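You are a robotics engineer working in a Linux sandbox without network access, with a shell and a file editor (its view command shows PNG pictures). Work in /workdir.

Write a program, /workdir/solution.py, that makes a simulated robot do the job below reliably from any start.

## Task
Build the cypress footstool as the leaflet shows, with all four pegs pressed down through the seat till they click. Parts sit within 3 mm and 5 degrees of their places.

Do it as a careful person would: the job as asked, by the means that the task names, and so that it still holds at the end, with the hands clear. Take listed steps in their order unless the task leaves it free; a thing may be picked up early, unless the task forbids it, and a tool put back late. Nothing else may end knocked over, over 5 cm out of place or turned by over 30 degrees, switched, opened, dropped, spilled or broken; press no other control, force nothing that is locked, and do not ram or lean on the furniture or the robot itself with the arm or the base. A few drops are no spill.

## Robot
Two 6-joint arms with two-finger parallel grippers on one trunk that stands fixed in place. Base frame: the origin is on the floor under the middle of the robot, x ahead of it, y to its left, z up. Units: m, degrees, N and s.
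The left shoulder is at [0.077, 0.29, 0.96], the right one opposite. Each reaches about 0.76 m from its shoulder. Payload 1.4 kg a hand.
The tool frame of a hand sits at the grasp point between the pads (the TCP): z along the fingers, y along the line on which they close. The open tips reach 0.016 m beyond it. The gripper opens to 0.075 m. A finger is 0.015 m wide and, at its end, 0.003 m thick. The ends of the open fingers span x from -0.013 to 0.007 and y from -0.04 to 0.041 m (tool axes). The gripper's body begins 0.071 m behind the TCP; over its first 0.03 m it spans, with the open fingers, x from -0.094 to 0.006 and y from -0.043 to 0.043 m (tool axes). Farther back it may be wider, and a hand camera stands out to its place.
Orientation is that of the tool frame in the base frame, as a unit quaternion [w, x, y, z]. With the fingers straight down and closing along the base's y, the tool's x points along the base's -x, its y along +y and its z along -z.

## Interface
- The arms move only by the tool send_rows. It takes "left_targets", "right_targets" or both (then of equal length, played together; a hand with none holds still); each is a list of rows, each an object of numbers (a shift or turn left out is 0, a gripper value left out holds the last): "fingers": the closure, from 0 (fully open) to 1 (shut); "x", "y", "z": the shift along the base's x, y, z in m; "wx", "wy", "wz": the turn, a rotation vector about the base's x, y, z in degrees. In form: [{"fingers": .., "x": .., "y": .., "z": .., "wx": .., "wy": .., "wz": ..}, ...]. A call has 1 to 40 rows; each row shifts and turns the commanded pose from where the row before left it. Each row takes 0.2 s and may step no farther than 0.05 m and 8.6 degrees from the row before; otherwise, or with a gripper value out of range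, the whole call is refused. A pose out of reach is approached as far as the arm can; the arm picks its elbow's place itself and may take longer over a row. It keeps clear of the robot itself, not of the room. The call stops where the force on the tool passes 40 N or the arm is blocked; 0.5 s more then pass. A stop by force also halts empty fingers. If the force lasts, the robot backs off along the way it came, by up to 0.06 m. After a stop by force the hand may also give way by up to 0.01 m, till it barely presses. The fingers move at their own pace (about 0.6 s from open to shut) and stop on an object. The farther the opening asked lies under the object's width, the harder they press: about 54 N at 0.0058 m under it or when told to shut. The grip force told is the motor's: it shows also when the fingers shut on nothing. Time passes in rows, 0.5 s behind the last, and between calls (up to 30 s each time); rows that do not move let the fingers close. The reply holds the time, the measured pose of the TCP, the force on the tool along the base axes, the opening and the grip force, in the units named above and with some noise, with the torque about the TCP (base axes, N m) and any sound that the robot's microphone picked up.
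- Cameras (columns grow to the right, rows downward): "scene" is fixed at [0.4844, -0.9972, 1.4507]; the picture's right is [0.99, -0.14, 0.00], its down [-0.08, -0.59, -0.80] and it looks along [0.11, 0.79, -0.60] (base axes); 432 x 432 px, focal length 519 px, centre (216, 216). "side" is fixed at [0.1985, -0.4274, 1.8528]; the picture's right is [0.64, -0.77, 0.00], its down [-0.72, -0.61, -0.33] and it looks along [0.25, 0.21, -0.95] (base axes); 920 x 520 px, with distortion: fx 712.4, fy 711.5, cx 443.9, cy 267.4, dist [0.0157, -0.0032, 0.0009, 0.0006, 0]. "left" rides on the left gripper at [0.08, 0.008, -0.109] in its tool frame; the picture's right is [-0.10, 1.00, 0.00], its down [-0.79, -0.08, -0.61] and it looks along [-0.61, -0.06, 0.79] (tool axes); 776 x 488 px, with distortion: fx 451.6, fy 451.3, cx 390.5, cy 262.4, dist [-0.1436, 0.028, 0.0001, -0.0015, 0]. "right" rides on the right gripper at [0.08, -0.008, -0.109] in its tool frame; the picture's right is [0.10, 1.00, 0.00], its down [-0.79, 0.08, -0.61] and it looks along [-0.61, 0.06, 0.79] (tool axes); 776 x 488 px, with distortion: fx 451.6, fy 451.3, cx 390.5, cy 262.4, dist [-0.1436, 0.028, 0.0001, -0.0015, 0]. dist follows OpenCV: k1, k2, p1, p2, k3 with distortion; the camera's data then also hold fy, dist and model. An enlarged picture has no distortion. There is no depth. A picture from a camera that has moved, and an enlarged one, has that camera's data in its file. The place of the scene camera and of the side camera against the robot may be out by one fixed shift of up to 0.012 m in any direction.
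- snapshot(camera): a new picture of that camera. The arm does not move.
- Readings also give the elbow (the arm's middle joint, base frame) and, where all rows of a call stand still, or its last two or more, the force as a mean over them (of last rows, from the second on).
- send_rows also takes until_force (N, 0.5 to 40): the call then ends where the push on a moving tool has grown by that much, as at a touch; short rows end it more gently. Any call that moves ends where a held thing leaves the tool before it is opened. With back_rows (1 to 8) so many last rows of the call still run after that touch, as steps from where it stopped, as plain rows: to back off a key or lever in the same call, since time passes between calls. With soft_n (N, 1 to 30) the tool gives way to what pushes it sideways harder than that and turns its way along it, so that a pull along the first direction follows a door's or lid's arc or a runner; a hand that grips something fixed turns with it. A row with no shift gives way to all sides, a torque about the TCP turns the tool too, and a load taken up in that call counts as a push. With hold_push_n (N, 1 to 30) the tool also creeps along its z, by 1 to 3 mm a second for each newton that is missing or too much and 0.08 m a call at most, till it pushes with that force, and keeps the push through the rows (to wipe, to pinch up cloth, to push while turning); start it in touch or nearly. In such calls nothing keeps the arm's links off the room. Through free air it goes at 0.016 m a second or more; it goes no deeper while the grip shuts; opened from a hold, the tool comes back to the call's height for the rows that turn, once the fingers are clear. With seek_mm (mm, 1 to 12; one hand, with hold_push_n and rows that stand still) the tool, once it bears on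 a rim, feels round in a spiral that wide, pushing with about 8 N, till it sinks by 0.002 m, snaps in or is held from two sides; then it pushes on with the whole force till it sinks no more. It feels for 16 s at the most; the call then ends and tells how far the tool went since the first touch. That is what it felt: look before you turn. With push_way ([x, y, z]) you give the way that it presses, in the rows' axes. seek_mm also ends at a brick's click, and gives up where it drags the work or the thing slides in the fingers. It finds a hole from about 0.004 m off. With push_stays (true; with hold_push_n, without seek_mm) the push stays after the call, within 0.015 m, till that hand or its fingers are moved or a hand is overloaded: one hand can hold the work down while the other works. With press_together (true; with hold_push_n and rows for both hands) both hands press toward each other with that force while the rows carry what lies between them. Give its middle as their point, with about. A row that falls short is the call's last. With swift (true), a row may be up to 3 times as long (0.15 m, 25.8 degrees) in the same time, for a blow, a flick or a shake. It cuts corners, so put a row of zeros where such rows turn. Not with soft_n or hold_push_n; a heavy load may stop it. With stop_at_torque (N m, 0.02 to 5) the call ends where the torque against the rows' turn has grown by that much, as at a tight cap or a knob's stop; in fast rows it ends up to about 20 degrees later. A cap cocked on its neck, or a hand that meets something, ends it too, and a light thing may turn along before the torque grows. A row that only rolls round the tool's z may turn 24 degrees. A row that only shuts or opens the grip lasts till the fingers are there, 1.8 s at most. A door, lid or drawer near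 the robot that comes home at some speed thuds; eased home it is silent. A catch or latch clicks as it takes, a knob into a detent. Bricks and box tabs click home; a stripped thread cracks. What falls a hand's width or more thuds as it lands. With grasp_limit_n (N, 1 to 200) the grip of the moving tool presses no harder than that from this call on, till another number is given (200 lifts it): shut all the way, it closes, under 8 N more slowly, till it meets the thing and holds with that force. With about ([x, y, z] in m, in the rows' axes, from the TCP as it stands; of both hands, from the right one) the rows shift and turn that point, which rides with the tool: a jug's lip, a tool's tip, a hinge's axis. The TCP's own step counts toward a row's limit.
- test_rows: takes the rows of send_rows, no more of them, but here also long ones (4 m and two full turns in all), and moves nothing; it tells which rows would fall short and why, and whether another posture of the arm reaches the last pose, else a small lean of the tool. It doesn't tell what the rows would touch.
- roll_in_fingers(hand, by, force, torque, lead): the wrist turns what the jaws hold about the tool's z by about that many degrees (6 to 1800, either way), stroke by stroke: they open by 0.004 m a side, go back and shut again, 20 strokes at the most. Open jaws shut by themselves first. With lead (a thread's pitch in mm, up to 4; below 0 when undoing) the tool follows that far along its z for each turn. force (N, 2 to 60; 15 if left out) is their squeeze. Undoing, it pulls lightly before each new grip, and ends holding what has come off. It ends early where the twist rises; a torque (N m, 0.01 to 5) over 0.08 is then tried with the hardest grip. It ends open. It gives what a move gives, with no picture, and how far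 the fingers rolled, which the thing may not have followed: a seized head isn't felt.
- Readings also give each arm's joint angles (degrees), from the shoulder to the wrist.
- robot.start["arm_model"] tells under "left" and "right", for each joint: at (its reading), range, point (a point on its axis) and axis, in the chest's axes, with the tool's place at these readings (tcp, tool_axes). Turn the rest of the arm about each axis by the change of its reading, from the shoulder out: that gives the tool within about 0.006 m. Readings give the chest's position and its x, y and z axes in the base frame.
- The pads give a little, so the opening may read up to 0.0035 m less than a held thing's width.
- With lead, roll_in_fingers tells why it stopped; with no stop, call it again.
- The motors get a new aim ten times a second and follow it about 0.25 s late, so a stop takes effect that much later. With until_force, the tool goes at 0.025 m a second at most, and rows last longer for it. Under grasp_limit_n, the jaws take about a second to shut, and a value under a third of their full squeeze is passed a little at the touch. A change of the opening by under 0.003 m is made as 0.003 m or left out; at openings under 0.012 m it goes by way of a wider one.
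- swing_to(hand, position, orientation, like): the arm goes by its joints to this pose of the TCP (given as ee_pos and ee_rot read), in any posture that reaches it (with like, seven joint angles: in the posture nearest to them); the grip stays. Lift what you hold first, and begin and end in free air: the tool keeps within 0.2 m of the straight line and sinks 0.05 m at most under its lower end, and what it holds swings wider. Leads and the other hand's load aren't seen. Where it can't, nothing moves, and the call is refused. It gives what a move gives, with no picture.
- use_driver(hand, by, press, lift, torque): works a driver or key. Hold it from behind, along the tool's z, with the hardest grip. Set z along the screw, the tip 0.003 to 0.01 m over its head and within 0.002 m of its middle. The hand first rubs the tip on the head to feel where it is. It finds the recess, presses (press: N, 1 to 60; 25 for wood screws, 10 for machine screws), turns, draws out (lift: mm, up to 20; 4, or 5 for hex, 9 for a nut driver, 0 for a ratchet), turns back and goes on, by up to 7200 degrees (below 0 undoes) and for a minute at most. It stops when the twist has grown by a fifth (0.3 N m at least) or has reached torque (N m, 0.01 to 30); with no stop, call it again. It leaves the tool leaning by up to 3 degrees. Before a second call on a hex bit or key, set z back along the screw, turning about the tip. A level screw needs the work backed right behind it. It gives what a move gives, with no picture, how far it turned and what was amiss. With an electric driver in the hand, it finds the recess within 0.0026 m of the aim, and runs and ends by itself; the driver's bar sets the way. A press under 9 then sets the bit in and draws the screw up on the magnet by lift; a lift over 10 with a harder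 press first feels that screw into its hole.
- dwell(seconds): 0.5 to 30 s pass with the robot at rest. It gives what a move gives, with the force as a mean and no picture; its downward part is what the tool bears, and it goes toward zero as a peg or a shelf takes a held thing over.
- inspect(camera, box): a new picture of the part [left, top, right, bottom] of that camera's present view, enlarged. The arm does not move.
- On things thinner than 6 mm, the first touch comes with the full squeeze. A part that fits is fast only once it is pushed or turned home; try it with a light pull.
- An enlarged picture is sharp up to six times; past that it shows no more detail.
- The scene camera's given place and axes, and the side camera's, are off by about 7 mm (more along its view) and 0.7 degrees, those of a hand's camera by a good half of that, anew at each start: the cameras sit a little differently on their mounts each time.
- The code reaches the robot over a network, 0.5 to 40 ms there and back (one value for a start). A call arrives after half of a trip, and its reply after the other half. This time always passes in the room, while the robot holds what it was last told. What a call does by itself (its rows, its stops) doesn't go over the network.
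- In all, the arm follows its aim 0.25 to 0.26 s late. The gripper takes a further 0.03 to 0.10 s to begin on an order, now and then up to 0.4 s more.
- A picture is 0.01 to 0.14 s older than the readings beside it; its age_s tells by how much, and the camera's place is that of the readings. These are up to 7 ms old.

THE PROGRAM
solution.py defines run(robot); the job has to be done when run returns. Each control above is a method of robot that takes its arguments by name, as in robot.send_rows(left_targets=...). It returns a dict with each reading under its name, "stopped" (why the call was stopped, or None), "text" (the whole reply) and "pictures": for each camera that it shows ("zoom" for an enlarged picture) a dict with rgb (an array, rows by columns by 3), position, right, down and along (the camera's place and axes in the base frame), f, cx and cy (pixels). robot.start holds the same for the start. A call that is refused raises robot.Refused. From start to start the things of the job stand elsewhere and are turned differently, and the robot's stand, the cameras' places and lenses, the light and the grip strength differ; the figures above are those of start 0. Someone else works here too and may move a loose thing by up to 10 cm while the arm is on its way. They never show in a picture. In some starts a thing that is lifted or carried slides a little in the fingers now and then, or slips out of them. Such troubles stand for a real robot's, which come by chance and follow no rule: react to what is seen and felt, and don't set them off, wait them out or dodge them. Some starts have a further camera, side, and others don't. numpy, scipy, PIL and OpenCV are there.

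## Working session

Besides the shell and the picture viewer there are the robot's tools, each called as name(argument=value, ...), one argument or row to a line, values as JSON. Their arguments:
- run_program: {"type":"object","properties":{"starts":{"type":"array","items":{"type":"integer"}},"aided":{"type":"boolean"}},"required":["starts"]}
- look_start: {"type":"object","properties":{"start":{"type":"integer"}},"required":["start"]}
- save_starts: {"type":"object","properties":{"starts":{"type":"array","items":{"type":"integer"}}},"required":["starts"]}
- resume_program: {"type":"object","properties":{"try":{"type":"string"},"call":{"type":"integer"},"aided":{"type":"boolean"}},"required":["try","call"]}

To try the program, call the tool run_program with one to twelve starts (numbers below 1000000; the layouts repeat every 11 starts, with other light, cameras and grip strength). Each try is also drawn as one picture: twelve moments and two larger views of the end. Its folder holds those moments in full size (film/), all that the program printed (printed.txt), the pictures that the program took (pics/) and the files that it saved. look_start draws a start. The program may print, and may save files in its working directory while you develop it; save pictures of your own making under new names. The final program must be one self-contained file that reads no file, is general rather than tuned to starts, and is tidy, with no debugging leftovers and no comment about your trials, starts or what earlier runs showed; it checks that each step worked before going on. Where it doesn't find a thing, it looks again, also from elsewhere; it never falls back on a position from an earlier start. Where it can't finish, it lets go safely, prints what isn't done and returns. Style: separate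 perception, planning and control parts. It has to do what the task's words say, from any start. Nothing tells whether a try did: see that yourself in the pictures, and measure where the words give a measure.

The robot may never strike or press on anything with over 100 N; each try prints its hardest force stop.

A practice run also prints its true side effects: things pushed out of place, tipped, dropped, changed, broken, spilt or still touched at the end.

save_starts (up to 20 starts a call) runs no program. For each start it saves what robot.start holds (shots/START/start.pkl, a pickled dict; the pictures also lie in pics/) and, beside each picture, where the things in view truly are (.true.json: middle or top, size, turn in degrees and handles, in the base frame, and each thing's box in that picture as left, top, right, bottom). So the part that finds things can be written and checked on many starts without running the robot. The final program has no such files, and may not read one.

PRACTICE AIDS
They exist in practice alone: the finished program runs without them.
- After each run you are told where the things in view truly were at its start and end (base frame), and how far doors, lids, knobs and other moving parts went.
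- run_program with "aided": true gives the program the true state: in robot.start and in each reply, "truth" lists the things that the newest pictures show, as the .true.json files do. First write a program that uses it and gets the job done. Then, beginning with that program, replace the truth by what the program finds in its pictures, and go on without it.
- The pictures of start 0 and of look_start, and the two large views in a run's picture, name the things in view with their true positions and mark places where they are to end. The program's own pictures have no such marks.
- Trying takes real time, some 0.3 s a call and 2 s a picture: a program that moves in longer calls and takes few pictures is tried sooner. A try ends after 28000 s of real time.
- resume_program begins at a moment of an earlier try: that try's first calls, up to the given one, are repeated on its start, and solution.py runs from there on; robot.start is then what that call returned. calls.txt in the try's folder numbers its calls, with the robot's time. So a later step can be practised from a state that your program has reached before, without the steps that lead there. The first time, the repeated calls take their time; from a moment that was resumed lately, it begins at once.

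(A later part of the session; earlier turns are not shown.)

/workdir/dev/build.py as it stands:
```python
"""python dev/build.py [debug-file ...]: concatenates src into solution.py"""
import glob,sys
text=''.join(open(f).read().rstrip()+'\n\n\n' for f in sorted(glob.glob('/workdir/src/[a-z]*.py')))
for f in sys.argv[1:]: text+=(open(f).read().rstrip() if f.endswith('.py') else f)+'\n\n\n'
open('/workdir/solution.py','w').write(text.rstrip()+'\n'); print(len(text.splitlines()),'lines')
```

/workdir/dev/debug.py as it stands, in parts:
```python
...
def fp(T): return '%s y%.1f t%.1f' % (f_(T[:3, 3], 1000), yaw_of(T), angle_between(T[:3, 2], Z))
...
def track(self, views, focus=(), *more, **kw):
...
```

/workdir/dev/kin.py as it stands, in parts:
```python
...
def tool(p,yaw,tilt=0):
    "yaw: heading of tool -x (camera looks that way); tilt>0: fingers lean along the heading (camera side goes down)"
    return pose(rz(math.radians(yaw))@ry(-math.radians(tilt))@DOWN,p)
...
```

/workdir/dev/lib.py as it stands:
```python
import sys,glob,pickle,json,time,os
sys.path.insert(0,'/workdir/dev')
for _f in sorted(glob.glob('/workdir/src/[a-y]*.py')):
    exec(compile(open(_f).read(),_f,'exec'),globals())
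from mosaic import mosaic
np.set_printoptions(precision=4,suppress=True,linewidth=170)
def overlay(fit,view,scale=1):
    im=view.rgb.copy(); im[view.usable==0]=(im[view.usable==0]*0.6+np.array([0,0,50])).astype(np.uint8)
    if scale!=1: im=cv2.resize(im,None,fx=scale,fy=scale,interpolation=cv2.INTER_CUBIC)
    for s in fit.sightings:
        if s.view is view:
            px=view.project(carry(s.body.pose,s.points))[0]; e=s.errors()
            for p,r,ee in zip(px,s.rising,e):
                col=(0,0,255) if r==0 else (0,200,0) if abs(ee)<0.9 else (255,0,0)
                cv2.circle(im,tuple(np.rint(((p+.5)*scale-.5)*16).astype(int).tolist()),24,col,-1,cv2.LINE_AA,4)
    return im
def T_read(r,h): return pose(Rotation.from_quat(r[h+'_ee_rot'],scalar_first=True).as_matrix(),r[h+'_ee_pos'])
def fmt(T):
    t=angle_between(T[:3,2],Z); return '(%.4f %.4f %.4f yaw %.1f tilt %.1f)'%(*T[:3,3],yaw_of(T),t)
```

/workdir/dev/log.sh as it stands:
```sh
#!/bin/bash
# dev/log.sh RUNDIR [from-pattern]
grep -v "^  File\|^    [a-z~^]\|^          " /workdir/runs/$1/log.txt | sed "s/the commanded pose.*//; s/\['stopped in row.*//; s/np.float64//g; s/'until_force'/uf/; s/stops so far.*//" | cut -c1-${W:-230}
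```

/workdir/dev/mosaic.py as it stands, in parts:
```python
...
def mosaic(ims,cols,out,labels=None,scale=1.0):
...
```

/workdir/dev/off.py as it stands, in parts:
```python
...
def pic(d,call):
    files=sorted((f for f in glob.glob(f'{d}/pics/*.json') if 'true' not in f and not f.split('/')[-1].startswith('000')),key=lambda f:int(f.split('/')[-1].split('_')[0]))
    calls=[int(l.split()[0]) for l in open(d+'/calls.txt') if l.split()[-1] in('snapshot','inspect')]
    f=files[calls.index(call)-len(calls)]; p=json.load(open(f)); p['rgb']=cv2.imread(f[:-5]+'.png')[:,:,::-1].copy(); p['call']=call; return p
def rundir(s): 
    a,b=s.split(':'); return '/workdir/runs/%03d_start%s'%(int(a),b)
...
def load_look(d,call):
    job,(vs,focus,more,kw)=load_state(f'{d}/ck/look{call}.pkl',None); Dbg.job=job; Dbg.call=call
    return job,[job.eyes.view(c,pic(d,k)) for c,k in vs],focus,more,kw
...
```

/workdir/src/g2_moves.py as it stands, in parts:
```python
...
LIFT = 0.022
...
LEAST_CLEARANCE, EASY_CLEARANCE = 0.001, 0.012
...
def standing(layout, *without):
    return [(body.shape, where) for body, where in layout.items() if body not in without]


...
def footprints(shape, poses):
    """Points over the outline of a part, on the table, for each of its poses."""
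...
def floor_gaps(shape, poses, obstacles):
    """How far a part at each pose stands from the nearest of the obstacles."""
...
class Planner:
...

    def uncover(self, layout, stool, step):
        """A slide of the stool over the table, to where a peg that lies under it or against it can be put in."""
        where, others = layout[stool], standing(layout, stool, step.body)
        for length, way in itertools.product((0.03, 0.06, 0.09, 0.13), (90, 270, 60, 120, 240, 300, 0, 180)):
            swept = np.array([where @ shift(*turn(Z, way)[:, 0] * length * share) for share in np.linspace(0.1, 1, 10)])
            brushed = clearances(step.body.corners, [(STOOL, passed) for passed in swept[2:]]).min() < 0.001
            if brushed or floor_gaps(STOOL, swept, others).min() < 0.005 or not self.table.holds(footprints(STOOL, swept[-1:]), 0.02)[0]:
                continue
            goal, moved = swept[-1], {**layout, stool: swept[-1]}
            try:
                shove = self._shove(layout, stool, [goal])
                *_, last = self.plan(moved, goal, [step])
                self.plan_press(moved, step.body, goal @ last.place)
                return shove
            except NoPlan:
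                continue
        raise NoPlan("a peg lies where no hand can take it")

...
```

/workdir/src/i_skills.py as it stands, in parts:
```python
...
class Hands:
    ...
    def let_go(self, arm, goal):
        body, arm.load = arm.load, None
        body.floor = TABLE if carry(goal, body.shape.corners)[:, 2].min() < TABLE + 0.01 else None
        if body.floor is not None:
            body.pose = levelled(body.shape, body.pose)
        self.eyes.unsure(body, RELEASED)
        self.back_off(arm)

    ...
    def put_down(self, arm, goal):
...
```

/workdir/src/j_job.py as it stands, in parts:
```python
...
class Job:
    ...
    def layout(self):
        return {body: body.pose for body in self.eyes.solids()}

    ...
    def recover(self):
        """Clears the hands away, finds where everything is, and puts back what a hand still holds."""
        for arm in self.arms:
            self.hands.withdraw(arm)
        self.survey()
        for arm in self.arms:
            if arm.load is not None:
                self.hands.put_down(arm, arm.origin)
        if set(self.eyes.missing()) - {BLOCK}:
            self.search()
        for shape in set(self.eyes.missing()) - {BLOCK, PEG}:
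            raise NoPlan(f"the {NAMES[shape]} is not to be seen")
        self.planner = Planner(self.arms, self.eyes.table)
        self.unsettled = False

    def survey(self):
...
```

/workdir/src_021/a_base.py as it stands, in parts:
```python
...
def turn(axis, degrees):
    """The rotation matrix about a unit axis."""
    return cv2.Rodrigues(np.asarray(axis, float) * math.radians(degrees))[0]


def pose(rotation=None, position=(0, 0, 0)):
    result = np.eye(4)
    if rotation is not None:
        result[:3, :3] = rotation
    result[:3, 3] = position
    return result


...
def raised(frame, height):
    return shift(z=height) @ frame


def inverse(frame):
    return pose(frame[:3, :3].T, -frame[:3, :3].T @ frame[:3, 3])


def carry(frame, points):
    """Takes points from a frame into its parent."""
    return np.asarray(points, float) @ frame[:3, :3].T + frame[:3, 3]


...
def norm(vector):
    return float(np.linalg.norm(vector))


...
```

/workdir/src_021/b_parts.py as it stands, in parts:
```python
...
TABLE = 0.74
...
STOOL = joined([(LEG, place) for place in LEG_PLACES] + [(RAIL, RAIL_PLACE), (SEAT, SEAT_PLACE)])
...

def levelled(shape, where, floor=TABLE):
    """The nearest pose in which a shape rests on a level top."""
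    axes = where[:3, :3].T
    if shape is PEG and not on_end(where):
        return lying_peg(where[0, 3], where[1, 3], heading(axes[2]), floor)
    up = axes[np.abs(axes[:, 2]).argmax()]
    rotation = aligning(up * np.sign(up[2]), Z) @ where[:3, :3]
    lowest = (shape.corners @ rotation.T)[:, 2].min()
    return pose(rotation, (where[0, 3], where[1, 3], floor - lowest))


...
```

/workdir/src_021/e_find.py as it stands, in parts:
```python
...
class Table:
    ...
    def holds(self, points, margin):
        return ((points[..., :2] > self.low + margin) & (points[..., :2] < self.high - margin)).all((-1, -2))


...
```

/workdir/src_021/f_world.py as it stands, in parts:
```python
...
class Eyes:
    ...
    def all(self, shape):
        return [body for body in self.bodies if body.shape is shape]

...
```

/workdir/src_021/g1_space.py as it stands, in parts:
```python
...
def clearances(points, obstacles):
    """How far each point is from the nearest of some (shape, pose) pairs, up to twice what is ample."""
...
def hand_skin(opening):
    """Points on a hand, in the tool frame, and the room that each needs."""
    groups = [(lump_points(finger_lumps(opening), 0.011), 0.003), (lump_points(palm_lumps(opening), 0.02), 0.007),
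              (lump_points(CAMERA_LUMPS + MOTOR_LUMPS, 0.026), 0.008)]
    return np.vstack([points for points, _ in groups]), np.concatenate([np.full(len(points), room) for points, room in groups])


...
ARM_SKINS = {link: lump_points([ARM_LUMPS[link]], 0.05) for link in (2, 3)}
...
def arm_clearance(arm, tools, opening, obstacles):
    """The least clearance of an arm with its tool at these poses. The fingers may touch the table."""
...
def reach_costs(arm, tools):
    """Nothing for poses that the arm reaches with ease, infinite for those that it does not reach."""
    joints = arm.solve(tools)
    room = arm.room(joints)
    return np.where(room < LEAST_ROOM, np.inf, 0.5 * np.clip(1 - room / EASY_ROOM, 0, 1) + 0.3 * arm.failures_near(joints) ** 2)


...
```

```bash
cd /workdir; grep -l "leant" runs/*/log.txt | tr '\n' ' '; echo; grep -h "leant" runs/0{16,19,21}*/log.txt | cut -c1-420 | head; W=170 dev/log.sh 021_start66 | sed -n '278,296p'; ls runs/021_start66/pics | sed -n '1,400p' | grep -E "^2[67]" | grep png | tr '\n' ' '
```

```text
runs/021_start66/log.txt 
   269 386s r n28 cmd[-147.1 21.3 -158.5] 53.2d got[-149.7 23.0 -156.4] F[-1 -0 1] w10.4 g50   the right forearm leant on something, up to 5 N ['the right forearm leant on something, up to 5 N']
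   272 389s r n2 cmd[0.4 2.6 -16.2] 4.9d got[1.7 3.7 -16.7] F[-1 0 1] w10.4 g51 {'until_force': 20.0}  the right forearm leant on something, up to 7 N ['the right forearm leant on something, up to 7 N']
withdraw left 
withdraw right 
survey 
park left   
   263 361s l n8 cmd[37.4 -77.0 -2.0] 43.2d got[36.7 -77.2 -2.8] F[-0 0 -0] w75.1 g0    
 look 267 iclr 2.0s B 0.88/99 P 0.99/36 P 0.92/34 S 0.84/388 p* 0.70/10 tool r[-3.6 -4.1 0.2] 1.0 s[2 2 3]
put_down right  
   268 380s r n40 cmd[53.5 91.2 2.0] 160.0d got[55.5 88.8 3.2] F[-2 1 -0] w10.4 g51    
   269 386s r n28 cmd[-147.1 21.3 -158.5] 53.2d got[-149.7 23.0 -156.4] F[-1 -0 1] w10.4 g50   the right forearm leant on something, up to 5 N ['the right forearm leant o
 look 271 ri 1.1s s 0.26/303 P* 1.00/14 d[-0.8 0.1 -2.9] 5.0 tool r[-0.7 0.4 -0.4] 0.1 s[4 3 3]
   272 389s r n2 cmd[0.4 2.6 -16.2] 4.9d got[1.7 3.7 -16.7] F[-1 0 1] w10.4 g51 {uf: 20.0}  the right forearm leant on something, up to 7 N ['the right forearm leant on s
   273 390s r n1 cmd[-0.9 -0.6 0.2] 0.3d got[-0.2 -1.1 0.1] F[0 -0 0] w10.4 g51    
   274 392s r n14 cmd[-0.0 0.0 -13.6] 0.0d got[-0.2 0.4 -5.1] F[0 -0 2] w10.4 g51 {uf: 8} STOP in row 10 (right hand): touch  
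let_go right  
   275 393s r n1 cmd[0.0 0.0 0.0] 0.0d got[3.0 -1.1 0.1] F[1 -0 0] w32.2 g0    
   276 394s r n4 cmd[-4.7 -34.3 33.1] 0.1d got[-5.8 -33.7 31.8] F[-0 1 -1] w32.6 g0    
 look 277 r 0.6s s 0.35/149 tool r[0.8 0.3 -0.1] 0.2 s[4 3 3]
= site [504.0 -348.1 740.0] y84.1 t0.0 built 4  {0} 
park left    
261_right.png 262_zoom.png 263_zoom.png 
```

```bash
cd /workdir; grep -n "^= site" runs/021_start66/log.txt | sed -n '5,10p' | cut -c1-90; ls runs/021_start66/pics | grep png | tail -3; cat dev/off.py | head -50; cat dev/t3.py
```

```text
139:= site [520.8 -325.2 740.0] y89.9 t0.0 built 3 leg[-0.2 0.0 0.0] y0.0 t0.0 leg[0.2 0.1
171:= site [520.4 -325.5 740.0] y89.9 t0.0 built 4 leg[0.5 -0.4 0.1] y-0.2 t0.0 leg[0.4 -0
202:= site [520.9 -325.8 740.0] y90.0 t0.1 built 4 leg[0.8 0.1 -0.0] y-0.2 t0.1 leg[0.6 0.
224:= site [522.2 -326.3 740.0] y90.0 t0.0 built 4  {0} 
295:= site [504.0 -348.1 740.0] y84.1 t0.0 built 4  {0} 
336:= site [517.5 -349.7 740.0] y88.2 t0.1 built 4 {1: 25.2} {0} 
822_right.png
823_zoom.png
824_zoom.png
"""Offline access to a run's checkpoints and pictures."""
from lib import *
def run(robot): pass
exec(compile(open('/workdir/dev/debug.py').read(),'debug.py','exec'),globals())
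if not os.environ.get("SAY"): say=lambda *a: None
def pic(d,call):
    files=sorted((f for f in glob.glob(f'{d}/pics/*.json') if 'true' not in f and not f.split('/')[-1].startswith('000')),key=lambda f:int(f.split('/')[-1].split('_')[0]))
    calls=[int(l.split()[0]) for l in open(d+'/calls.txt') if l.split()[-1] in('snapshot','inspect')]
    f=files[calls.index(call)-len(calls)]; p=json.load(open(f)); p['rgb']=cv2.imread(f[:-5]+'.png')[:,:,::-1].copy(); p['call']=call; return p
def rundir(s): 
    a,b=s.split(':'); return '/workdir/runs/%03d_start%s'%(int(a),b)
def looks(d): return sorted(int(f.split('look')[-1][:-4]) for f in glob.glob(d+'/ck/look*.pkl'))
def load_look(d,call):
    job,(vs,focus,more,kw)=load_state(f'{d}/ck/look{call}.pkl',None); Dbg.job=job; Dbg.call=call
    return job,[job.eyes.view(c,pic(d,k)) for c,k in vs],focus,more,kw
def drawn(view,bodies,width=None):
    im=view.rgb.copy(); im[view.usable==0]=(im[view.usable==0]*0.6+np.array([0,0,50])).astype(np.uint8)
    for b in bodies:
        s=sight(view,b,bodies)
        if s is None: continue
        find_edges(s,3*max(1,s.coarseness/1.2)); e=s.errors()
        for p,r,ee in zip(s.pixels,s.rising,e):
            col=(0,0,255) if r==0 else (0,220,0) if abs(ee)<s.coarseness else (255,0,0)
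            cv2.circle(im,tuple(np.rint(p*16).astype(int).tolist()),30,col,-1,cv2.LINE_AA,4)
    return im if width is None else cv2.resize(im,None,fx=width/im.shape[1],fy=width/im.shape[1],interpolation=cv2.INTER_AREA)
if __name__=='__main__':
    d=rundir(sys.argv[1]); ims=[]; labels=[]
    for c in sys.argv[2:]:
        job,views,focus,more,kw=load_look(d,int(c)); job.eyes.track(views,focus,*more,**kw)
        for v in views:
            im=drawn(v,job.eyes.bodies); k=min(int(os.environ.get('W',640))/im.shape[1],int(os.environ.get('W',640))*0.63/im.shape[0])
            ims.append(cv2.resize(im,None,fx=k,fy=k,interpolation=cv2.INTER_AREA)); labels.append('%s %s'%(v.call,v.camera.name))
    mosaic(ims,int(os.environ.get('C',2)),'/workdir/view/m1.png',labels)
from off import *
from plan1 import describe
for a in sys.argv[1:]:
    r,s,c=a.split(':'); d=rundir(r+':'+s)
    job,_=load_state(f'{d}/ck/move{c}.pkl',None); Dbg.job=job; job.review(); pr=job.progress; t=time.time()
    print(a,fmt(pr.site),pr.pressed,[ (NAMES.get(b.shape),fmt(b.pose)) for b in job.layout() if b.shape is PEG])
    try: m=job.next_move(); print('  ',describe(m),fmt(m.goal))
    except NoPlan as e: print('  ',e)
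    print('  %.1fs'%(time.time()-t))
```

```bash
cd /workdir/dev; cat > t4.py <<'E'
from off import *
d=rundir('21:66')
job,views,focus,more,kw=load_look(d,271)
arm=job.arms[1]; st=job.eyes.all(STOOL)[0]
print(fp(st.pose), arm.joints.round(0), fp(arm.tool.pose))
links=arm.links()
for k,skin in ARM_SKINS.items():
    p=carry(links[k],skin); c=clearances(p,[(STOOL,st.pose)]); print(k, fp(links[k]), c.min(), skin[c.argmin()], p[c.argmin()])
skin,room=hand_skin(0.01); p=carry(links[-1],skin); c=clearances(p,[(STOOL,st.pose)]); print(c.min(), skin[c.argmin()])
print(fp(links[4]))
ims=[pic(d,c)['rgb'] for c in (264,265,271)]
mosaic([cv2.resize(i,None,fx=420/i.shape[0],fy=420/i.shape[0]) for i in ims],2,'/workdir/view/m1.png',['264','265','271'])
E
python t4.py
```

```text
[504.0 -348.1 740.0] y-95.9 t0.0 [ -22.   31.   33.   42.   48. -115.] [354.0 -322.8 780.7] y-97.0 t130.0
2 [216.0 -370.4 1186.6] y-21.8 t64.4 0.06 [-0.03 -0.04  0.01] [ 0.1974 -0.406   1.218 ]
3 [364.5 -429.9 991.7] y158.2 t107.8 0.0007312781607837632 [0.105 0.04  0.095] [ 0.4336 -0.4145  0.8627]
0.03306637858035347 [-0.0787 -0.043  -0.062 ]
[343.5 -421.5 921.2] y83.7 t107.8
```

View /workdir/view/m1.png

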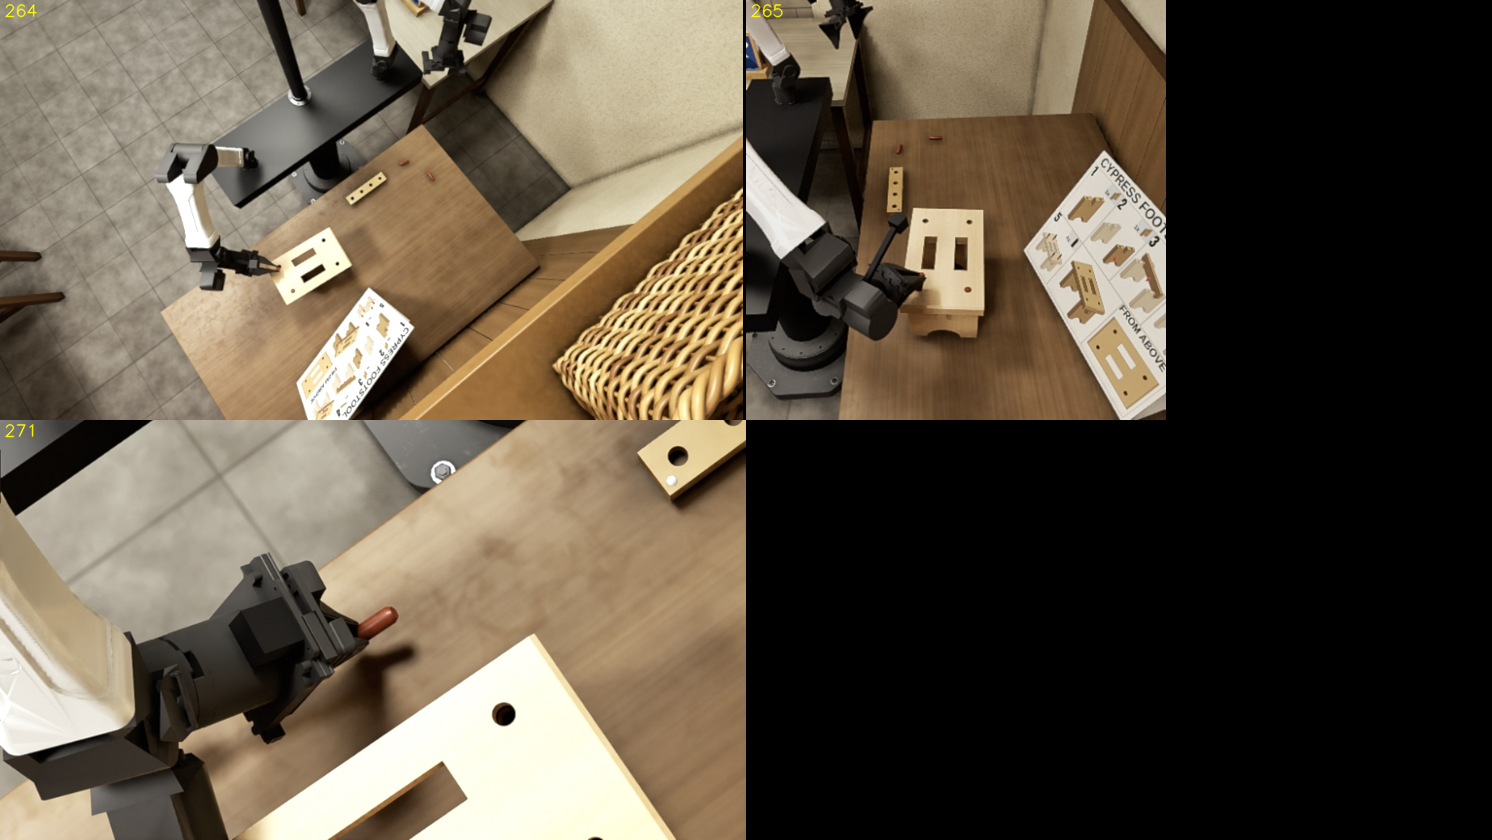

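```bash
cd /workdir; dev/ed <<'E'
sub('g2', '''    def uncover(''', '''    def way_back(self, layout, arm):
        """Where a hand can put down what it holds: where it took it from, or the nearest spot on the table that is still free."""
        shape, origin, others = arm.load.shape, arm.origin, standing(layout, arm.load)
        if not on_table(shape, origin):
            return origin
        steps = np.linspace(-0.12, 0.12, 13)
        changes = sorted(itertools.product(steps, steps, range(-60, 61, 20)), key=lambda change: norm(np.multiply(change, [1, 1, 0.002])))
        spots = np.array([pose(turn(Z, yaw) @ origin[:3, :3], origin[:3, 3] + [x, y, 0]) for x, y, yaw in changes])
        tools = spots @ inverse(arm.in_hand)
        free = self.table.holds(footprints(shape, spots), 0.005) & (floor_gaps(shape, spots, others) > 0.003)
        free &= np.isfinite(reach_costs(arm, tools) + reach_costs(arm, raised(tools, LIFT)))
        return next((spot for spot, tool in zip(spots[free], raised(tools[free], 0.003))
                     if arm_clearance(arm, [tool], arm.grip.opening, others) > LEAST_CLEARANCE), origin)

    def uncover(''')
sub('b_', '''def levelled(''', '''def on_table(shape, where):
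    return carry(where, shape.corners)[:, 2].min() < TABLE + 0.01


def levelled(''')
sub('i_', 'body.floor = TABLE if carry(goal, body.shape.corners)[:, 2].min() < TABLE + 0.01 else None', 'body.floor = TABLE if on_table(body.shape, goal) else None')
sub('j_', '''        self.survey()
        for arm in self.arms:
            if arm.load is not None:
                self.hands.put_down(arm, arm.origin)
''', '''        self.survey()
        self.planner = Planner(self.arms, self.eyes.table)
        for arm in self.arms:
            if arm.load is not None:
                self.hands.put_down(arm, self.planner.way_back(self.layout(), arm))
''')
sub('j_', '''        self.planner = Planner(self.arms, self.eyes.table)
        self.unsettled = False''', '''        self.unsettled = False''')
E
grep -n "table" src/j_job.py | head; cat dev/lib.py | head -30; sed -n 1,133p src/e_find.py | grep -n "def \|class " 
```

```text
21:        self.unsettled = True  # whether the table must be surveyed before the next step
147:        self.planner = Planner(self.arms, self.eyes.table)
165:            if eyes.table is None:
175:        """Takes a hand's camera over the table, and down beside the stool, till nothing is missing."""
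import sys,glob,pickle,json,time,os
sys.path.insert(0,'/workdir/dev')
for _f in sorted(glob.glob('/workdir/src/[a-y]*.py')):
    exec(compile(open(_f).read(),_f,'exec'),globals())
from mosaic import mosaic
np.set_printoptions(precision=4,suppress=True,linewidth=170)
def overlay(fit,view,scale=1):
    im=view.rgb.copy(); im[view.usable==0]=(im[view.usable==0]*0.6+np.array([0,0,50])).astype(np.uint8)
    if scale!=1: im=cv2.resize(im,None,fx=scale,fy=scale,interpolation=cv2.INTER_CUBIC)
    for s in fit.sightings:
        if s.view is view:
            px=view.project(carry(s.body.pose,s.points))[0]; e=s.errors()
            for p,r,ee in zip(px,s.rising,e):
                col=(0,0,255) if r==0 else (0,200,0) if abs(ee)<0.9 else (255,0,0)
                cv2.circle(im,tuple(np.rint(((p+.5)*scale-.5)*16).astype(int).tolist()),24,col,-1,cv2.LINE_AA,4)
    return im
def T_read(r,h): return pose(Rotation.from_quat(r[h+'_ee_rot'],scalar_first=True).as_matrix(),r[h+'_ee_pos'])
def fmt(T):
    t=angle_between(T[:3,2],Z); return '(%.4f %.4f %.4f yaw %.1f tilt %.1f)'%(*T[:3,3],yaw_of(T),t)
8:class LevelMap:
11:    def __init__(self, view, height, cell=0.002):
18:    def read(self, image):
21:    def places(self, cells):
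25:def top_face_guesses(view, shape, rest, count):
51:def peg_guesses(view, floor):
77:class Table:
83:    def brink(self, x, height):
87:    def holds(self, points, margin):
91:def find_table(views, bodies):
111:def find_leaflet(views, table):
```

```bash
cd /workdir; dev/ed <<'E'
sub('j_', '''        self.survey()
        self.planner = Planner(self.arms, self.eyes.table)
''', '''        self.survey()
''')
sub('j_', '''        self.unsettled = False''', '''        self.planner = Planner(self.arms, self.eyes.table)
        self.unsettled = False''')
E
cd dev; cat > t4.py <<'E'
from off import *
for r,c in (('21:66',267),('21:57',280),('21:62',229)):
    d=rundir(r)
    job,views,focus,more,kw=load_look(d,c); job.eyes.track(views,focus,*more,**kw)
    arm=next(a for a in job.arms if a.load); t=time.time()
    print(fmt(arm.origin), fmt(job.planner.way_back(job.layout(),arm)), time.time()-t)
E
python t4.py; cd ..; (python dev/plan1.py 2>&1 | tail -15 | cut -c1-200)
```

```text
(0.3555 -0.3031 0.7460 yaw 87.8 tilt 89.9) (0.3555 -0.3031 0.7460 yaw 87.8 tilt 89.9) 0.22950029373168945
(0.3903 -0.1665 0.7460 yaw 59.3 tilt 89.9) (0.3703 -0.1665 0.7460 yaw 59.3 tilt 89.9) 0.11110758781433105
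(0.4198 -0.1757 0.8680 yaw -74.8 tilt 0.0) (0.4198 -0.1757 0.8680 yaw -74.8 tilt 0.0) 0.00022363662719726562
0 (0.5200 -0.3750 0.7400 yaw 90.0 21.8+1.9s 10 14.5 r rail*(0,1.2) r leg(12,1.0) r leg(12,1.0) r rail(0,1.2) r seat(32,1.6) r peg(-41,1.8) r peg(-41,2.2) r peg(-41,2.0) l peg*(0,1.2) r peg(-45,1.4)
1 (0.4800 -0.1250 0.7400 yaw 105.0 36.6+3.3s 10 14.2 l peg*(15,1.2) l peg*(0,1.2) r leg(32,1.2) r leg(12,1.0) l rail(40,1.9) l seat(40,1.4) r peg(-45,1.4) r peg(-45,1.4) l peg(-45,1.5) r peg(-45,1.9)
2 (0.4800 0.0000 0.7400 yaw 75.0 30.3+2.6s 10 13.2 r peg*(15,1.2) l peg*(15,1.2) r leg(12,1.0) l leg(32,1.2) r rail(22,1.2) l seat(40,1.4) r peg(-45,1.4) r peg(-45,1.4) l peg(-45,1.4) l peg(-41,1.9)
3 (0.4200 -0.2000 0.7400 yaw 105.0 28.8+1.8s 11 14.8 r rail*(22,1.4) l peg*(28,1.3) r leg(0,1.0) r leg(32,1.2) r rail(0,1.1) l seat(40,1.5) r peg(-45,1.3) r peg(-45,1.4) l peg(-41,2.1) l peg*(15,1.2) 
4 (0.4400 -0.0750 0.7400 yaw 90.0 92.3+5.3s 16 20.9 r rail*(22,1.2) r peg*(45,1.4) l peg*(28,1.5) r leg(40,1.4) r leg(12,1.0) r rail(12,1.0) l peg*(0,1.3) l peg*(45,1.4) l peg*(15,1.3) l drag 1.1 l se
5 (0.4000 -0.1250 0.7400 yaw 90.0 23.9+2.8s 10 14.9 r rail*(32,1.5) l peg*(15,1.2) r leg(0,1.0) l leg(32,1.2) r rail(22,1.1) l seat(32,1.3) r peg(-45,1.7) r peg(-41,1.9) l peg(-41,1.9) l peg(-41,2.2)
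6 (0.4600 0.0000 0.7400 yaw 90.0 19.0+2.5s 10 13.7 l peg*(0,1.2) r leg(32,1.2) l leg(22,1.1) r rail(22,1.1) l seat(32,1.2) l peg(-45,1.4) l peg(-45,1.6) l peg(-41,2.2) l peg*(0,1.3) r peg(-45,1.4)
7 (0.4600 -0.1750 0.7400 yaw 105.0 27.8+1.9s 10 13.7 r peg*(15,1.2) r leg(12,1.0) l leg(40,1.4) r rail(12,1.0) l seat(40,1.8) r peg(-45,1.3) r peg(-45,1.4) l peg(-41,2.0) l peg*(0,1.2) r peg(-45,1.4)
8 (0.4600 0.0000 0.7400 yaw 90.0 12.7+1.2s 9 11.6 l peg*(0,1.2) l leg(12,1.0) r leg(12,1.0) r rail(32,1.5) l seat(32,1.3) r peg(-45,1.4) l peg(-45,1.4) l peg(-45,1.4) l peg(-45,1.4)
9 (0.5000 0.0000 0.7400 yaw 90.0 17.1+1.7s 9 12.4 l leg(22,1.1) r leg(12,1.0) r rail*(0,1.2) r rail(40,1.4) l seat(40,1.4) l peg(-45,1.3) r peg(-45,1.4) r peg(-45,1.4) l peg(-41,2.3)
10 (0.4200 -0.2000 0.7400 yaw 105.0 18.0+1.1s 9 12.1 r leg(0,1.0) r leg(40,1.4) r rail(22,1.1) l seat(40,1.5) r peg(-45,1.3) l peg(-45,1.6) r peg(-45,1.6) l peg*(0,1.2) r peg(-45,1.4)
```

```bash
cd /workdir/dev; cat > t4.py <<'E'
from off import *
d=rundir('21:66')
job,views,focus,more,kw=load_look(d,267); job.eyes.track(views,focus,*more,**kw)
arm=next(a for a in job.arms if a.load); self=job.planner; layout=job.layout()
shape, origin, others = arm.load.shape, arm.origin, standing(layout, arm.load)
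steps = np.linspace(-0.12, 0.12, 13)
changes = sorted(itertools.product(steps, steps, range(-60, 61, 20)), key=lambda change: norm(np.multiply(change, [1, 1, 0.002])))
spots = np.array([pose(turn(Z, yaw) @ origin[:3, :3], origin[:3, 3] + [x, y, 0]) for x, y, yaw in changes])
tools = spots @ inverse(arm.in_hand)
a=self.table.holds(footprints(shape, spots), 0.005); b=floor_gaps(shape, spots, others) > 0.003; c=np.isfinite(reach_costs(arm, tools) + reach_costs(arm, raised(tools, LIFT)))
print(a.sum(),b.sum(),c.sum(),(a&b&c).sum())
f=a&b&c
print([round(arm_clearance(arm,[t],arm.grip.opening,others),4) for t in raised(tools[f],0.003)[:20]])
print(arm.in_hand.round(4), inverse(arm.grip.tool).round(4))
E
python t4.py
```

```text
728 1073 415 307
[np.float64(-0.0036), np.float64(-0.0036), np.float64(-0.0036), np.float64(-0.0036), np.float64(-0.0036), np.float64(-0.0036), np.float64(-0.007), np.float64(-0.0036), np.float64(-0.0036), np.float64(-0.0036), np.float64(-0.0036), np.float64(-0.0036), np.float64(-0.0036), np.float64(-0.007), np.float64(-0.0036), np.float64(-0.0036), np.float64(-0.0036), np.float64(-0.0036), np.float64(-0.0036), np.float64(-0.0036)]
[[ 0.7667  0.0041 -0.642  -0.0042]
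 [-0.004   1.      0.0017 -0.    ]
 [ 0.642   0.0012  0.7667  0.0203]
 [ 0.      0.      0.      1.    ]] [[ 0.7071  0.2649 -0.6556 -0.0062]
 [ 0.      0.9272  0.3746 -0.    ]
 [ 0.7071 -0.2649  0.6556  0.0211]
 [ 0.      0.      0.      1.    ]]
```

```bash
cd /workdir; dev/ed <<'E'
sub('g2', 'raised(tools[free], 0.003))', 'raised(tools[free], LIFT / 2))')
E
cd dev; cat > t4.py <<'E'
from off import *
for r,c in (('21:66',267),('21:57',280),('21:62',229)):
    d=rundir(r)
    job,views,focus,more,kw=load_look(d,c); job.eyes.track(views,focus,*more,**kw)
    arm=next(a for a in job.arms if a.load); t=time.time()
    print(fmt(arm.origin), fmt(job.planner.way_back(job.layout(),arm)), time.time()-t)
E
python t4.py; cd ..; python dev/build.py dev/debug.py "LAST_TROUBLE=12" "LAST_CALL=1000" && python -c "import solution"
```

```text
(0.3555 -0.3031 0.7460 yaw 87.8 tilt 89.9) (0.3555 -0.3031 0.7460 yaw 67.8 tilt 89.9) 0.09311032295227051
(0.3903 -0.1665 0.7460 yaw 59.3 tilt 89.9) (0.3703 -0.1665 0.7460 yaw 59.3 tilt 89.9) 0.09426736831665039
(0.4198 -0.1757 0.8680 yaw -74.8 tilt 0.0) (0.4198 -0.1757 0.8680 yaw -74.8 tilt 0.0) 0.00024318695068359375
3183 lines
```

run_program(
  starts=[68,69,70,71,72,73,74,75,76,77,78,81],
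)

```text
start 68: the program ran to its end; ended at 577 s after 423 calls; force stops 0; side effects: none; picture: runs/027_start68/film.png
truly, at the start (base frame, m): footstool leg middle [0.593, 0.04, 0.806], turned -109.0 degrees; footstool leg middle [0.503, -0.146, 0.806], turned -62.0 degrees; footstool rail middle [0.586, -0.267, 0.762], turned -155.0 degrees; footstool seat middle [0.557, 0.342, 0.751], turned -45.0 degrees; cherry peg middle [0.538, 0.144, 0.746], turned 24.0 degrees; cherry peg middle [0.394, -0.002, 0.746], turned -38.0 degrees; cherry peg middle [0.453, -0.008, 0.746], turned -53.0 degrees; cherry peg middle [0.396, -0.159, 0.746], turned -46.0 degrees
truly, at the end (base frame, m): footstool leg middle [0.485, 0.077, 0.806], turned -105.0 degrees; footstool leg middle [0.441, -0.087, 0.806], turned -105.0 degrees; footstool rail middle [0.463, -0.005, 0.845], turned -105.0 degrees; footstool seat middle [0.464, -0.005, 0.879], turned -105.0 degrees; cherry peg middle [0.529, 0.065, 0.871], turned 86.0 degrees; cherry peg middle [0.44, 0.089, 0.871], turned 60.0 degrees; cherry peg middle [0.486, -0.099, 0.871], turned -142.0 degrees; cherry peg middle [0.397, -0.075, 0.871], turned 150.0 degrees
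Looking again: the peg is not where it was expected.
Looking again: the rail is not where it was.
Looking again: the peg slipped out of the fingers.
The stool is built, and all four pegs have clicked home.
calls 423 clock 576.9

start 69: the program ran to its end; ended at 538 s after 388 calls; force stops 0; side effects: none; picture: runs/027_start69/film.png
truly, at the start (base frame, m): footstool leg middle [0.561, -0.024, 0.806], turned -87.0 degrees; footstool leg middle [0.398, -0.339, 0.806], turned -77.0 degrees; footstool rail middle [0.583, -0.178, 0.762], turned -25.0 degrees; footstool seat middle [0.493, 0.227, 0.751], turned 109.0 degrees; cherry peg middle [0.464, 0.042, 0.746], turned -87.0 degrees; cherry peg middle [0.387, 0.012, 0.746], turned -161.0 degrees; cherry peg middle [0.36, -0.098, 0.746], turned -13.0 degrees; cherry peg middle [0.327, 0.204, 0.746], turned -13.0 degrees
truly, at the end (base frame, m): footstool leg middle [0.414, -0.067, 0.806], turned -90.0 degrees; footstool leg middle [0.414, -0.236, 0.806], turned -90.0 degrees; footstool rail middle [0.415, -0.151, 0.845], turned 90.0 degrees; footstool seat middle [0.414, -0.151, 0.879], turned 90.0 degrees; cherry peg middle [0.368, -0.236, 0.871], turned -119.0 degrees; cherry peg middle [0.46, -0.067, 0.871], turned 93.0 degrees; cherry peg middle [0.46, -0.236, 0.871], turned -89.0 degrees; cherry peg middle [0.368, -0.067, 0.871], turned 165.0 degrees
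The stool is built, and all four pegs have clicked home.
calls 388 clock 538.3

start 70: the program ran to its end; ended at 772 s after 553 calls; force stops 0; side effects: none; picture: runs/027_start70/film.png
truly, at the start (base frame, m): footstool leg middle [0.609, -0.03, 0.806], turned -61.0 degrees; footstool leg middle [0.461, -0.398, 0.806], turned -93.0 degrees; footstool rail middle [0.486, -0.144, 0.762], turned -160.0 degrees; footstool seat middle [0.693, 0.19, 0.751], turned -112.0 degrees; cherry peg middle [0.478, 0.222, 0.746], turned 13.0 degrees; cherry peg middle [0.524, 0.11, 0.746], turned 15.0 degrees; cherry peg middle [0.477, -0.048, 0.746], turned -76.0 degrees; cherry peg middle [0.655, -0.192, 0.746], turned 56.0 degrees
truly, at the end (base frame, m): footstool leg middle [0.481, -0.005, 0.806], turned -59.0 degrees; footstool leg middle [0.568, -0.15, 0.806], turned -59.0 degrees; footstool rail middle [0.525, -0.077, 0.845], turned -59.0 degrees; footstool seat middle [0.525, -0.077, 0.879], turned 121.0 degrees; cherry peg middle [0.52, 0.019, 0.871], turned 108.0 degrees; cherry peg middle [0.608, -0.126, 0.886], turned -57.0 degrees; cherry peg middle [0.56, -0.273, 0.746], turned 110.0 degrees; cherry peg middle [0.529, -0.173, 0.871], turned -92.0 degrees
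Looking again: the peg is not where it was expected.
Looking again: the leg slipped out of the fingers.
Looking again: the seat is not where it was expected.
Looking again: no hand can press a peg home.
Looking again: no hand can press a peg home.
Looking again: no hand can press a peg home.
Giving up: no hand can press a peg home.
Not done: 2 of the 4 pegs.
calls 553 clock 769.0

start 71: the program ran to its end; ended at 599 s after 416 calls; force stops 0; side effects: none; picture: runs/027_start71/film.png
truly, at the start (base frame, m): footstool leg middle [0.559, 0.034, 0.806], turned -86.0 degrees; footstool leg middle [0.402, -0.251, 0.806], turned -67.0 degrees; footstool rail middle [0.606, -0.113, 0.762], turned 143.0 degrees; footstool seat middle [0.564, 0.271, 0.751], turned 81.0 degrees; cherry peg middle [0.471, 0.086, 0.746], turned -57.0 degrees; cherry peg middle [0.357, 0.032, 0.746], turned 174.0 degrees; cherry peg middle [0.382, 0.084, 0.746], turned -62.0 degrees; cherry peg middle [0.413, 0.304, 0.746], turned 171.0 degrees
truly, at the end (base frame, m): footstool leg middle [0.399, -0.052, 0.806], turned -90.0 degrees; footstool leg middle [0.4, -0.222, 0.806], turned -90.0 degrees; footstool rail middle [0.4, -0.137, 0.845], turned -90.0 degrees; footstool seat middle [0.4, -0.137, 0.879], turned -90.0 degrees; cherry peg middle [0.353, -0.053, 0.871], turned 96.0 degrees; cherry peg middle [0.354, -0.222, 0.871], turned 124.0 degrees; cherry peg middle [0.446, -0.221, 0.871], turned -96.0 degrees; cherry peg middle [0.445, -0.052, 0.871], turned 151.0 degrees
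Looking again: the stool is not where it was expected.
Looking again: the peg slipped out of the fingers.
The stool is built, and all four pegs have clicked home.
calls 416 clock 599.5

start 72: the program ran to its end; ended at 532 s after 390 calls; force stops 0; side effects: none; picture: runs/027_start72/film.png
truly, at the start (base frame, m): footstool leg middle [0.576, 0.153, 0.806], turned -79.0 degrees; footstool leg middle [0.576, -0.06, 0.806], turned -80.0 degrees; footstool rail middle [0.491, -0.221, 0.762], turned -167.0 degrees; footstool seat middle [0.619, 0.396, 0.751], turned 137.0 degrees; cherry peg middle [0.437, 0.272, 0.746], turned 163.0 degrees; cherry peg middle [0.356, 0.081, 0.746], turned 122.0 degrees; cherry peg middle [0.435, 0.494, 0.746], turned 144.0 degrees; cherry peg middle [0.421, 0.375, 0.746], turned -106.0 degrees
truly, at the end (base frame, m): footstool leg middle [0.474, 0.052, 0.806], turned -90.0 degrees; footstool leg middle [0.475, -0.117, 0.806], turned -90.0 degrees; footstool rail middle [0.474, -0.032, 0.845], turned -89.0 degrees; footstool seat middle [0.474, -0.032, 0.879], turned 90.0 degrees; cherry peg middle [0.429, -0.117, 0.871], turned 179.0 degrees; cherry peg middle [0.52, 0.053, 0.871], turned 75.0 degrees; cherry peg middle [0.521, -0.117, 0.871], turned -106.0 degrees
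The stool is built, and all four pegs have clicked home.
calls 390 clock 532.5

start 73: the program ran to its end; ended at 554 s after 405 calls; force stops 0; side effects: none; picture: runs/027_start73/film.png
truly, at the start (base frame, m): footstool leg middle [0.54, 0.049, 0.806], turned -119.0 degrees; footstool leg middle [0.469, -0.248, 0.806], turned -91.0 degrees; footstool rail middle [0.505, -0.387, 0.762], turned -17.0 degrees; footstool seat middle [0.613, 0.226, 0.751], turned -178.0 degrees; cherry peg middle [0.315, 0.247, 0.746], turned -144.0 degrees; cherry peg middle [0.386, 0.105, 0.746], turned -38.0 degrees; cherry peg middle [0.509, -0.079, 0.746], turned 160.0 degrees; cherry peg middle [0.393, -0.02, 0.746], turned 146.0 degrees
truly, at the end (base frame, m): footstool leg middle [0.41, -0.1, 0.806], turned -75.0 degrees; footstool leg middle [0.455, -0.264, 0.806], turned -75.0 degrees; footstool rail middle [0.432, -0.181, 0.845], turned 105.0 degrees; footstool seat middle [0.433, -0.182, 0.879], turned 105.0 degrees; cherry peg middle [0.366, -0.112, 0.871], turned 120.0 degrees; cherry peg middle [0.499, -0.252, 0.871], turned -112.0 degrees; cherry peg middle [0.41, -0.276, 0.871], turned -114.0 degrees; cherry peg middle [0.455, -0.088, 0.871], turned 59.0 degrees
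The stool is built, and all four pegs have clicked home.
calls 405 clock 554.5

start 74: the program ran to its end; ended at 495 s after 373 calls; force stops 0; side effects: none; picture: runs/027_start74/film.png
truly, at the start (base frame, m): footstool leg middle [0.522, 0.123, 0.806], turned -91.0 degrees; footstool leg middle [0.496, -0.175, 0.806], turned -105.0 degrees; footstool rail middle [0.574, 0.019, 0.762], turned -168.0 degrees; footstool seat middle [0.663, 0.288, 0.751], turned -157.0 degrees; cherry peg middle [0.476, 0.226, 0.746], turned -14.0 degrees; cherry peg middle [0.318, 0.236, 0.746], turned -35.0 degrees; cherry peg middle [0.401, 0.047, 0.746], turned -136.0 degrees; cherry peg middle [0.35, 0.159, 0.746], turned -145.0 degrees
truly, at the end (base frame, m): footstool leg middle [0.456, 0.085, 0.806], turned -91.0 degrees; footstool leg middle [0.455, -0.084, 0.806], turned -90.0 degrees; footstool rail middle [0.456, 0.0, 0.845], turned 90.0 degrees; footstool seat middle [0.456, 0.0, 0.879], turned 90.0 degrees; cherry peg middle [0.409, -0.084, 0.871], turned -156.0 degrees; cherry peg middle [0.501, -0.085, 0.871], turned -102.0 degrees; cherry peg middle [0.41, 0.086, 0.871], turned -141.0 degrees
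The stool is built, and all four pegs have clicked home.
calls 373 clock 495.4

start 75: the program ran to its end; ended at 559 s after 413 calls; force stops 0; side effects: none; picture: runs/027_start75/film.png
truly, at the start (base frame, m): footstool leg middle [0.536, 0.069, 0.806], turned -85.0 degrees; footstool leg middle [0.39, -0.169, 0.806], turned -70.0 degrees; footstool rail middle [0.562, -0.226, 0.762], turned -68.0 degrees; footstool seat middle [0.662, 0.283, 0.751], turned -37.0 degrees; cherry peg middle [0.323, 0.106, 0.746], turned -146.0 degrees; cherry peg middle [0.425, 0.284, 0.746], turned -6.0 degrees; cherry peg middle [0.404, 0.034, 0.746], turned -62.0 degrees; cherry peg middle [0.392, -0.056, 0.746], turned -132.0 degrees
truly, at the end (base frame, m): footstool leg middle [0.425, -0.056, 0.806], turned -74.0 degrees; footstool leg middle [0.471, -0.219, 0.806], turned -74.0 degrees; footstool rail middle [0.448, -0.138, 0.845], turned 106.0 degrees; footstool seat middle [0.448, -0.138, 0.879], turned -74.0 degrees; cherry peg middle [0.469, -0.044, 0.871], turned 60.0 degrees; cherry peg middle [0.381, -0.069, 0.871], turned -157.0 degrees; cherry peg middle [0.427, -0.232, 0.871], turned -119.0 degrees; cherry peg middle [0.516, -0.207, 0.871], turned -59.0 degrees
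The stool is built, and all four pegs have clicked home.
calls 413 clock 559.3

start 76: the program ran to its end; ended at 589 s after 458 calls; force stops 0; side effects: none; picture: runs/027_start76/film.png
truly, at the start (base frame, m): footstool leg middle [0.521, 0.057, 0.806], turned -98.0 degrees; footstool leg middle [0.422, -0.211, 0.806], turned -88.0 degrees; footstool rail middle [0.588, -0.306, 0.762], turned 120.0 degrees; footstool seat middle [0.606, 0.213, 0.751], turned 170.0 degrees; cherry peg middle [0.388, 0.178, 0.746], turned 103.0 degrees; cherry peg middle [0.403, 0.287, 0.746], turned -136.0 degrees; cherry peg middle [0.312, 0.377, 0.746], turned 170.0 degrees; cherry peg middle [0.406, 0.007, 0.746], turned 15.0 degrees
truly, at the end (base frame, m): footstool leg middle [0.404, -0.117, 0.806], turned -75.0 degrees; footstool leg middle [0.448, -0.281, 0.806], turned -75.0 degrees; footstool rail middle [0.426, -0.199, 0.845], turned -75.0 degrees; footstool seat middle [0.426, -0.199, 0.879], turned 105.0 degrees; cherry peg middle [0.403, -0.293, 0.871], turned -94.0 degrees; cherry peg middle [0.36, -0.129, 0.871], turned 61.0 degrees; cherry peg middle [0.449, -0.106, 0.871], turned 151.0 degrees; cherry peg middle [0.492, -0.269, 0.871], turned -90.0 degrees
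Looking again: the seat slipped out of the fingers.
The stool is built, and all four pegs have clicked home.
calls 458 clock 589.4

start 77: the program ran to its end; ended at 573 s after 434 calls; force stops 0; side effects: none; picture: runs/027_start77/film.png
truly, at the start (base frame, m): footstool leg middle [0.507, -0.158, 0.806], turned -99.0 degrees; footstool leg middle [0.439, -0.446, 0.806], turned -51.0 degrees; footstool rail middle [0.505, -0.261, 0.762], turned -29.0 degrees; footstool seat middle [0.512, 0.029, 0.751], turned 97.0 degrees; cherry peg middle [0.489, 0.239, 0.746], turned -110.0 degrees; cherry peg middle [0.348, -0.292, 0.746], turned 176.0 degrees; cherry peg middle [0.38, 0.189, 0.746], turned -16.0 degrees; cherry peg middle [0.313, -0.385, 0.746], turned -15.0 degrees
truly, at the end (base frame, m): footstool leg middle [0.517, -0.401, 0.806], turned -90.0 degrees; footstool leg middle [0.518, -0.231, 0.806], turned -90.0 degrees; footstool rail middle [0.517, -0.316, 0.845], turned 90.0 degrees; footstool seat middle [0.517, -0.316, 0.879], turned 90.0 degrees; cherry peg middle [0.472, -0.231, 0.871], turned 135.0 degrees; cherry peg middle [0.563, -0.401, 0.871], turned -104.0 degrees; cherry peg middle [0.471, -0.401, 0.871], turned 165.0 degrees; cherry peg middle [0.564, -0.231, 0.871], turned 101.0 degrees
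Looking again: the right arm fell short of its aim.
The stool is built, and all four pegs have clicked home.
calls 434 clock 572.8

start 78: the program ran to its end; ended at 691 s after 500 calls; force stops 0; side effects: none; picture: runs/027_start78/film.png
truly, at the start (base frame, m): footstool leg middle [0.555, 0.005, 0.806], turned -65.0 degrees; footstool leg middle [0.406, -0.234, 0.806], turned -65.0 degrees; footstool rail middle [0.429, -0.13, 0.762], turned -15.0 degrees; footstool seat middle [0.592, 0.203, 0.751], turned -142.0 degrees; cherry peg middle [0.315, 0.118, 0.746], turned -3.0 degrees; cherry peg middle [0.403, -0.021, 0.746], turned -53.0 degrees; cherry peg middle [0.343, -0.011, 0.746], turned 114.0 degrees; cherry peg middle [0.411, 0.032, 0.746], turned 50.0 degrees
truly, at the end (base frame, m): footstool leg middle [0.422, -0.214, 0.806], turned -90.0 degrees; footstool leg middle [0.423, -0.044, 0.806], turned -90.0 degrees; footstool rail middle [0.422, -0.129, 0.845], turned 90.0 degrees; footstool seat middle [0.422, -0.129, 0.879], turned 90.0 degrees; cherry peg middle [0.468, -0.214, 0.871], turned -105.0 degrees; cherry peg middle [0.377, -0.044, 0.871], turned 127.0 degrees; cherry peg middle [0.376, -0.214, 0.871], turned 148.0 degrees; cherry peg middle [0.469, -0.045, 0.871], turned 59.0 degrees
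Looking again: the seat is not where it was.
Looking again: the peg slipped out of the fingers.
The stool is built, and all four pegs have clicked home.
calls 500 clock 691.2

start 81: the program ran to its end; ended at 901 s after 663 calls; force stops 0; side effects: none; picture: runs/027_start81/film.png
truly, at the start (base frame, m): footstool leg middle [0.609, -0.03, 0.806], turned -61.0 degrees; footstool leg middle [0.461, -0.398, 0.806], turned -93.0 degrees; footstool rail middle [0.486, -0.144, 0.762], turned -160.0 degrees; footstool seat middle [0.693, 0.19, 0.751], turned -112.0 degrees; cherry peg middle [0.478, 0.222, 0.746], turned 13.0 degrees; cherry peg middle [0.524, 0.11, 0.746], turned 15.0 degrees; cherry peg middle [0.477, -0.048, 0.746], turned -76.0 degrees; cherry peg middle [0.655, -0.192, 0.746], turned 56.0 degrees
truly, at the end (base frame, m): footstool leg middle [0.443, -0.033, 0.806], turned -60.0 degrees; footstool leg middle [0.529, -0.18, 0.806], turned -60.0 degrees; footstool rail middle [0.486, -0.107, 0.845], turned 120.0 degrees; footstool seat middle [0.486, -0.107, 0.879], turned 120.0 degrees; cherry peg middle [0.569, -0.157, 0.871], turned 33.0 degrees; cherry peg middle [0.489, -0.203, 0.871], turned -61.0 degrees
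Looking again: the peg is not where it was.
Looking again: a peg did not click.
The stool is built, and all four pegs have clicked home.
calls 663 clock 900.6
```

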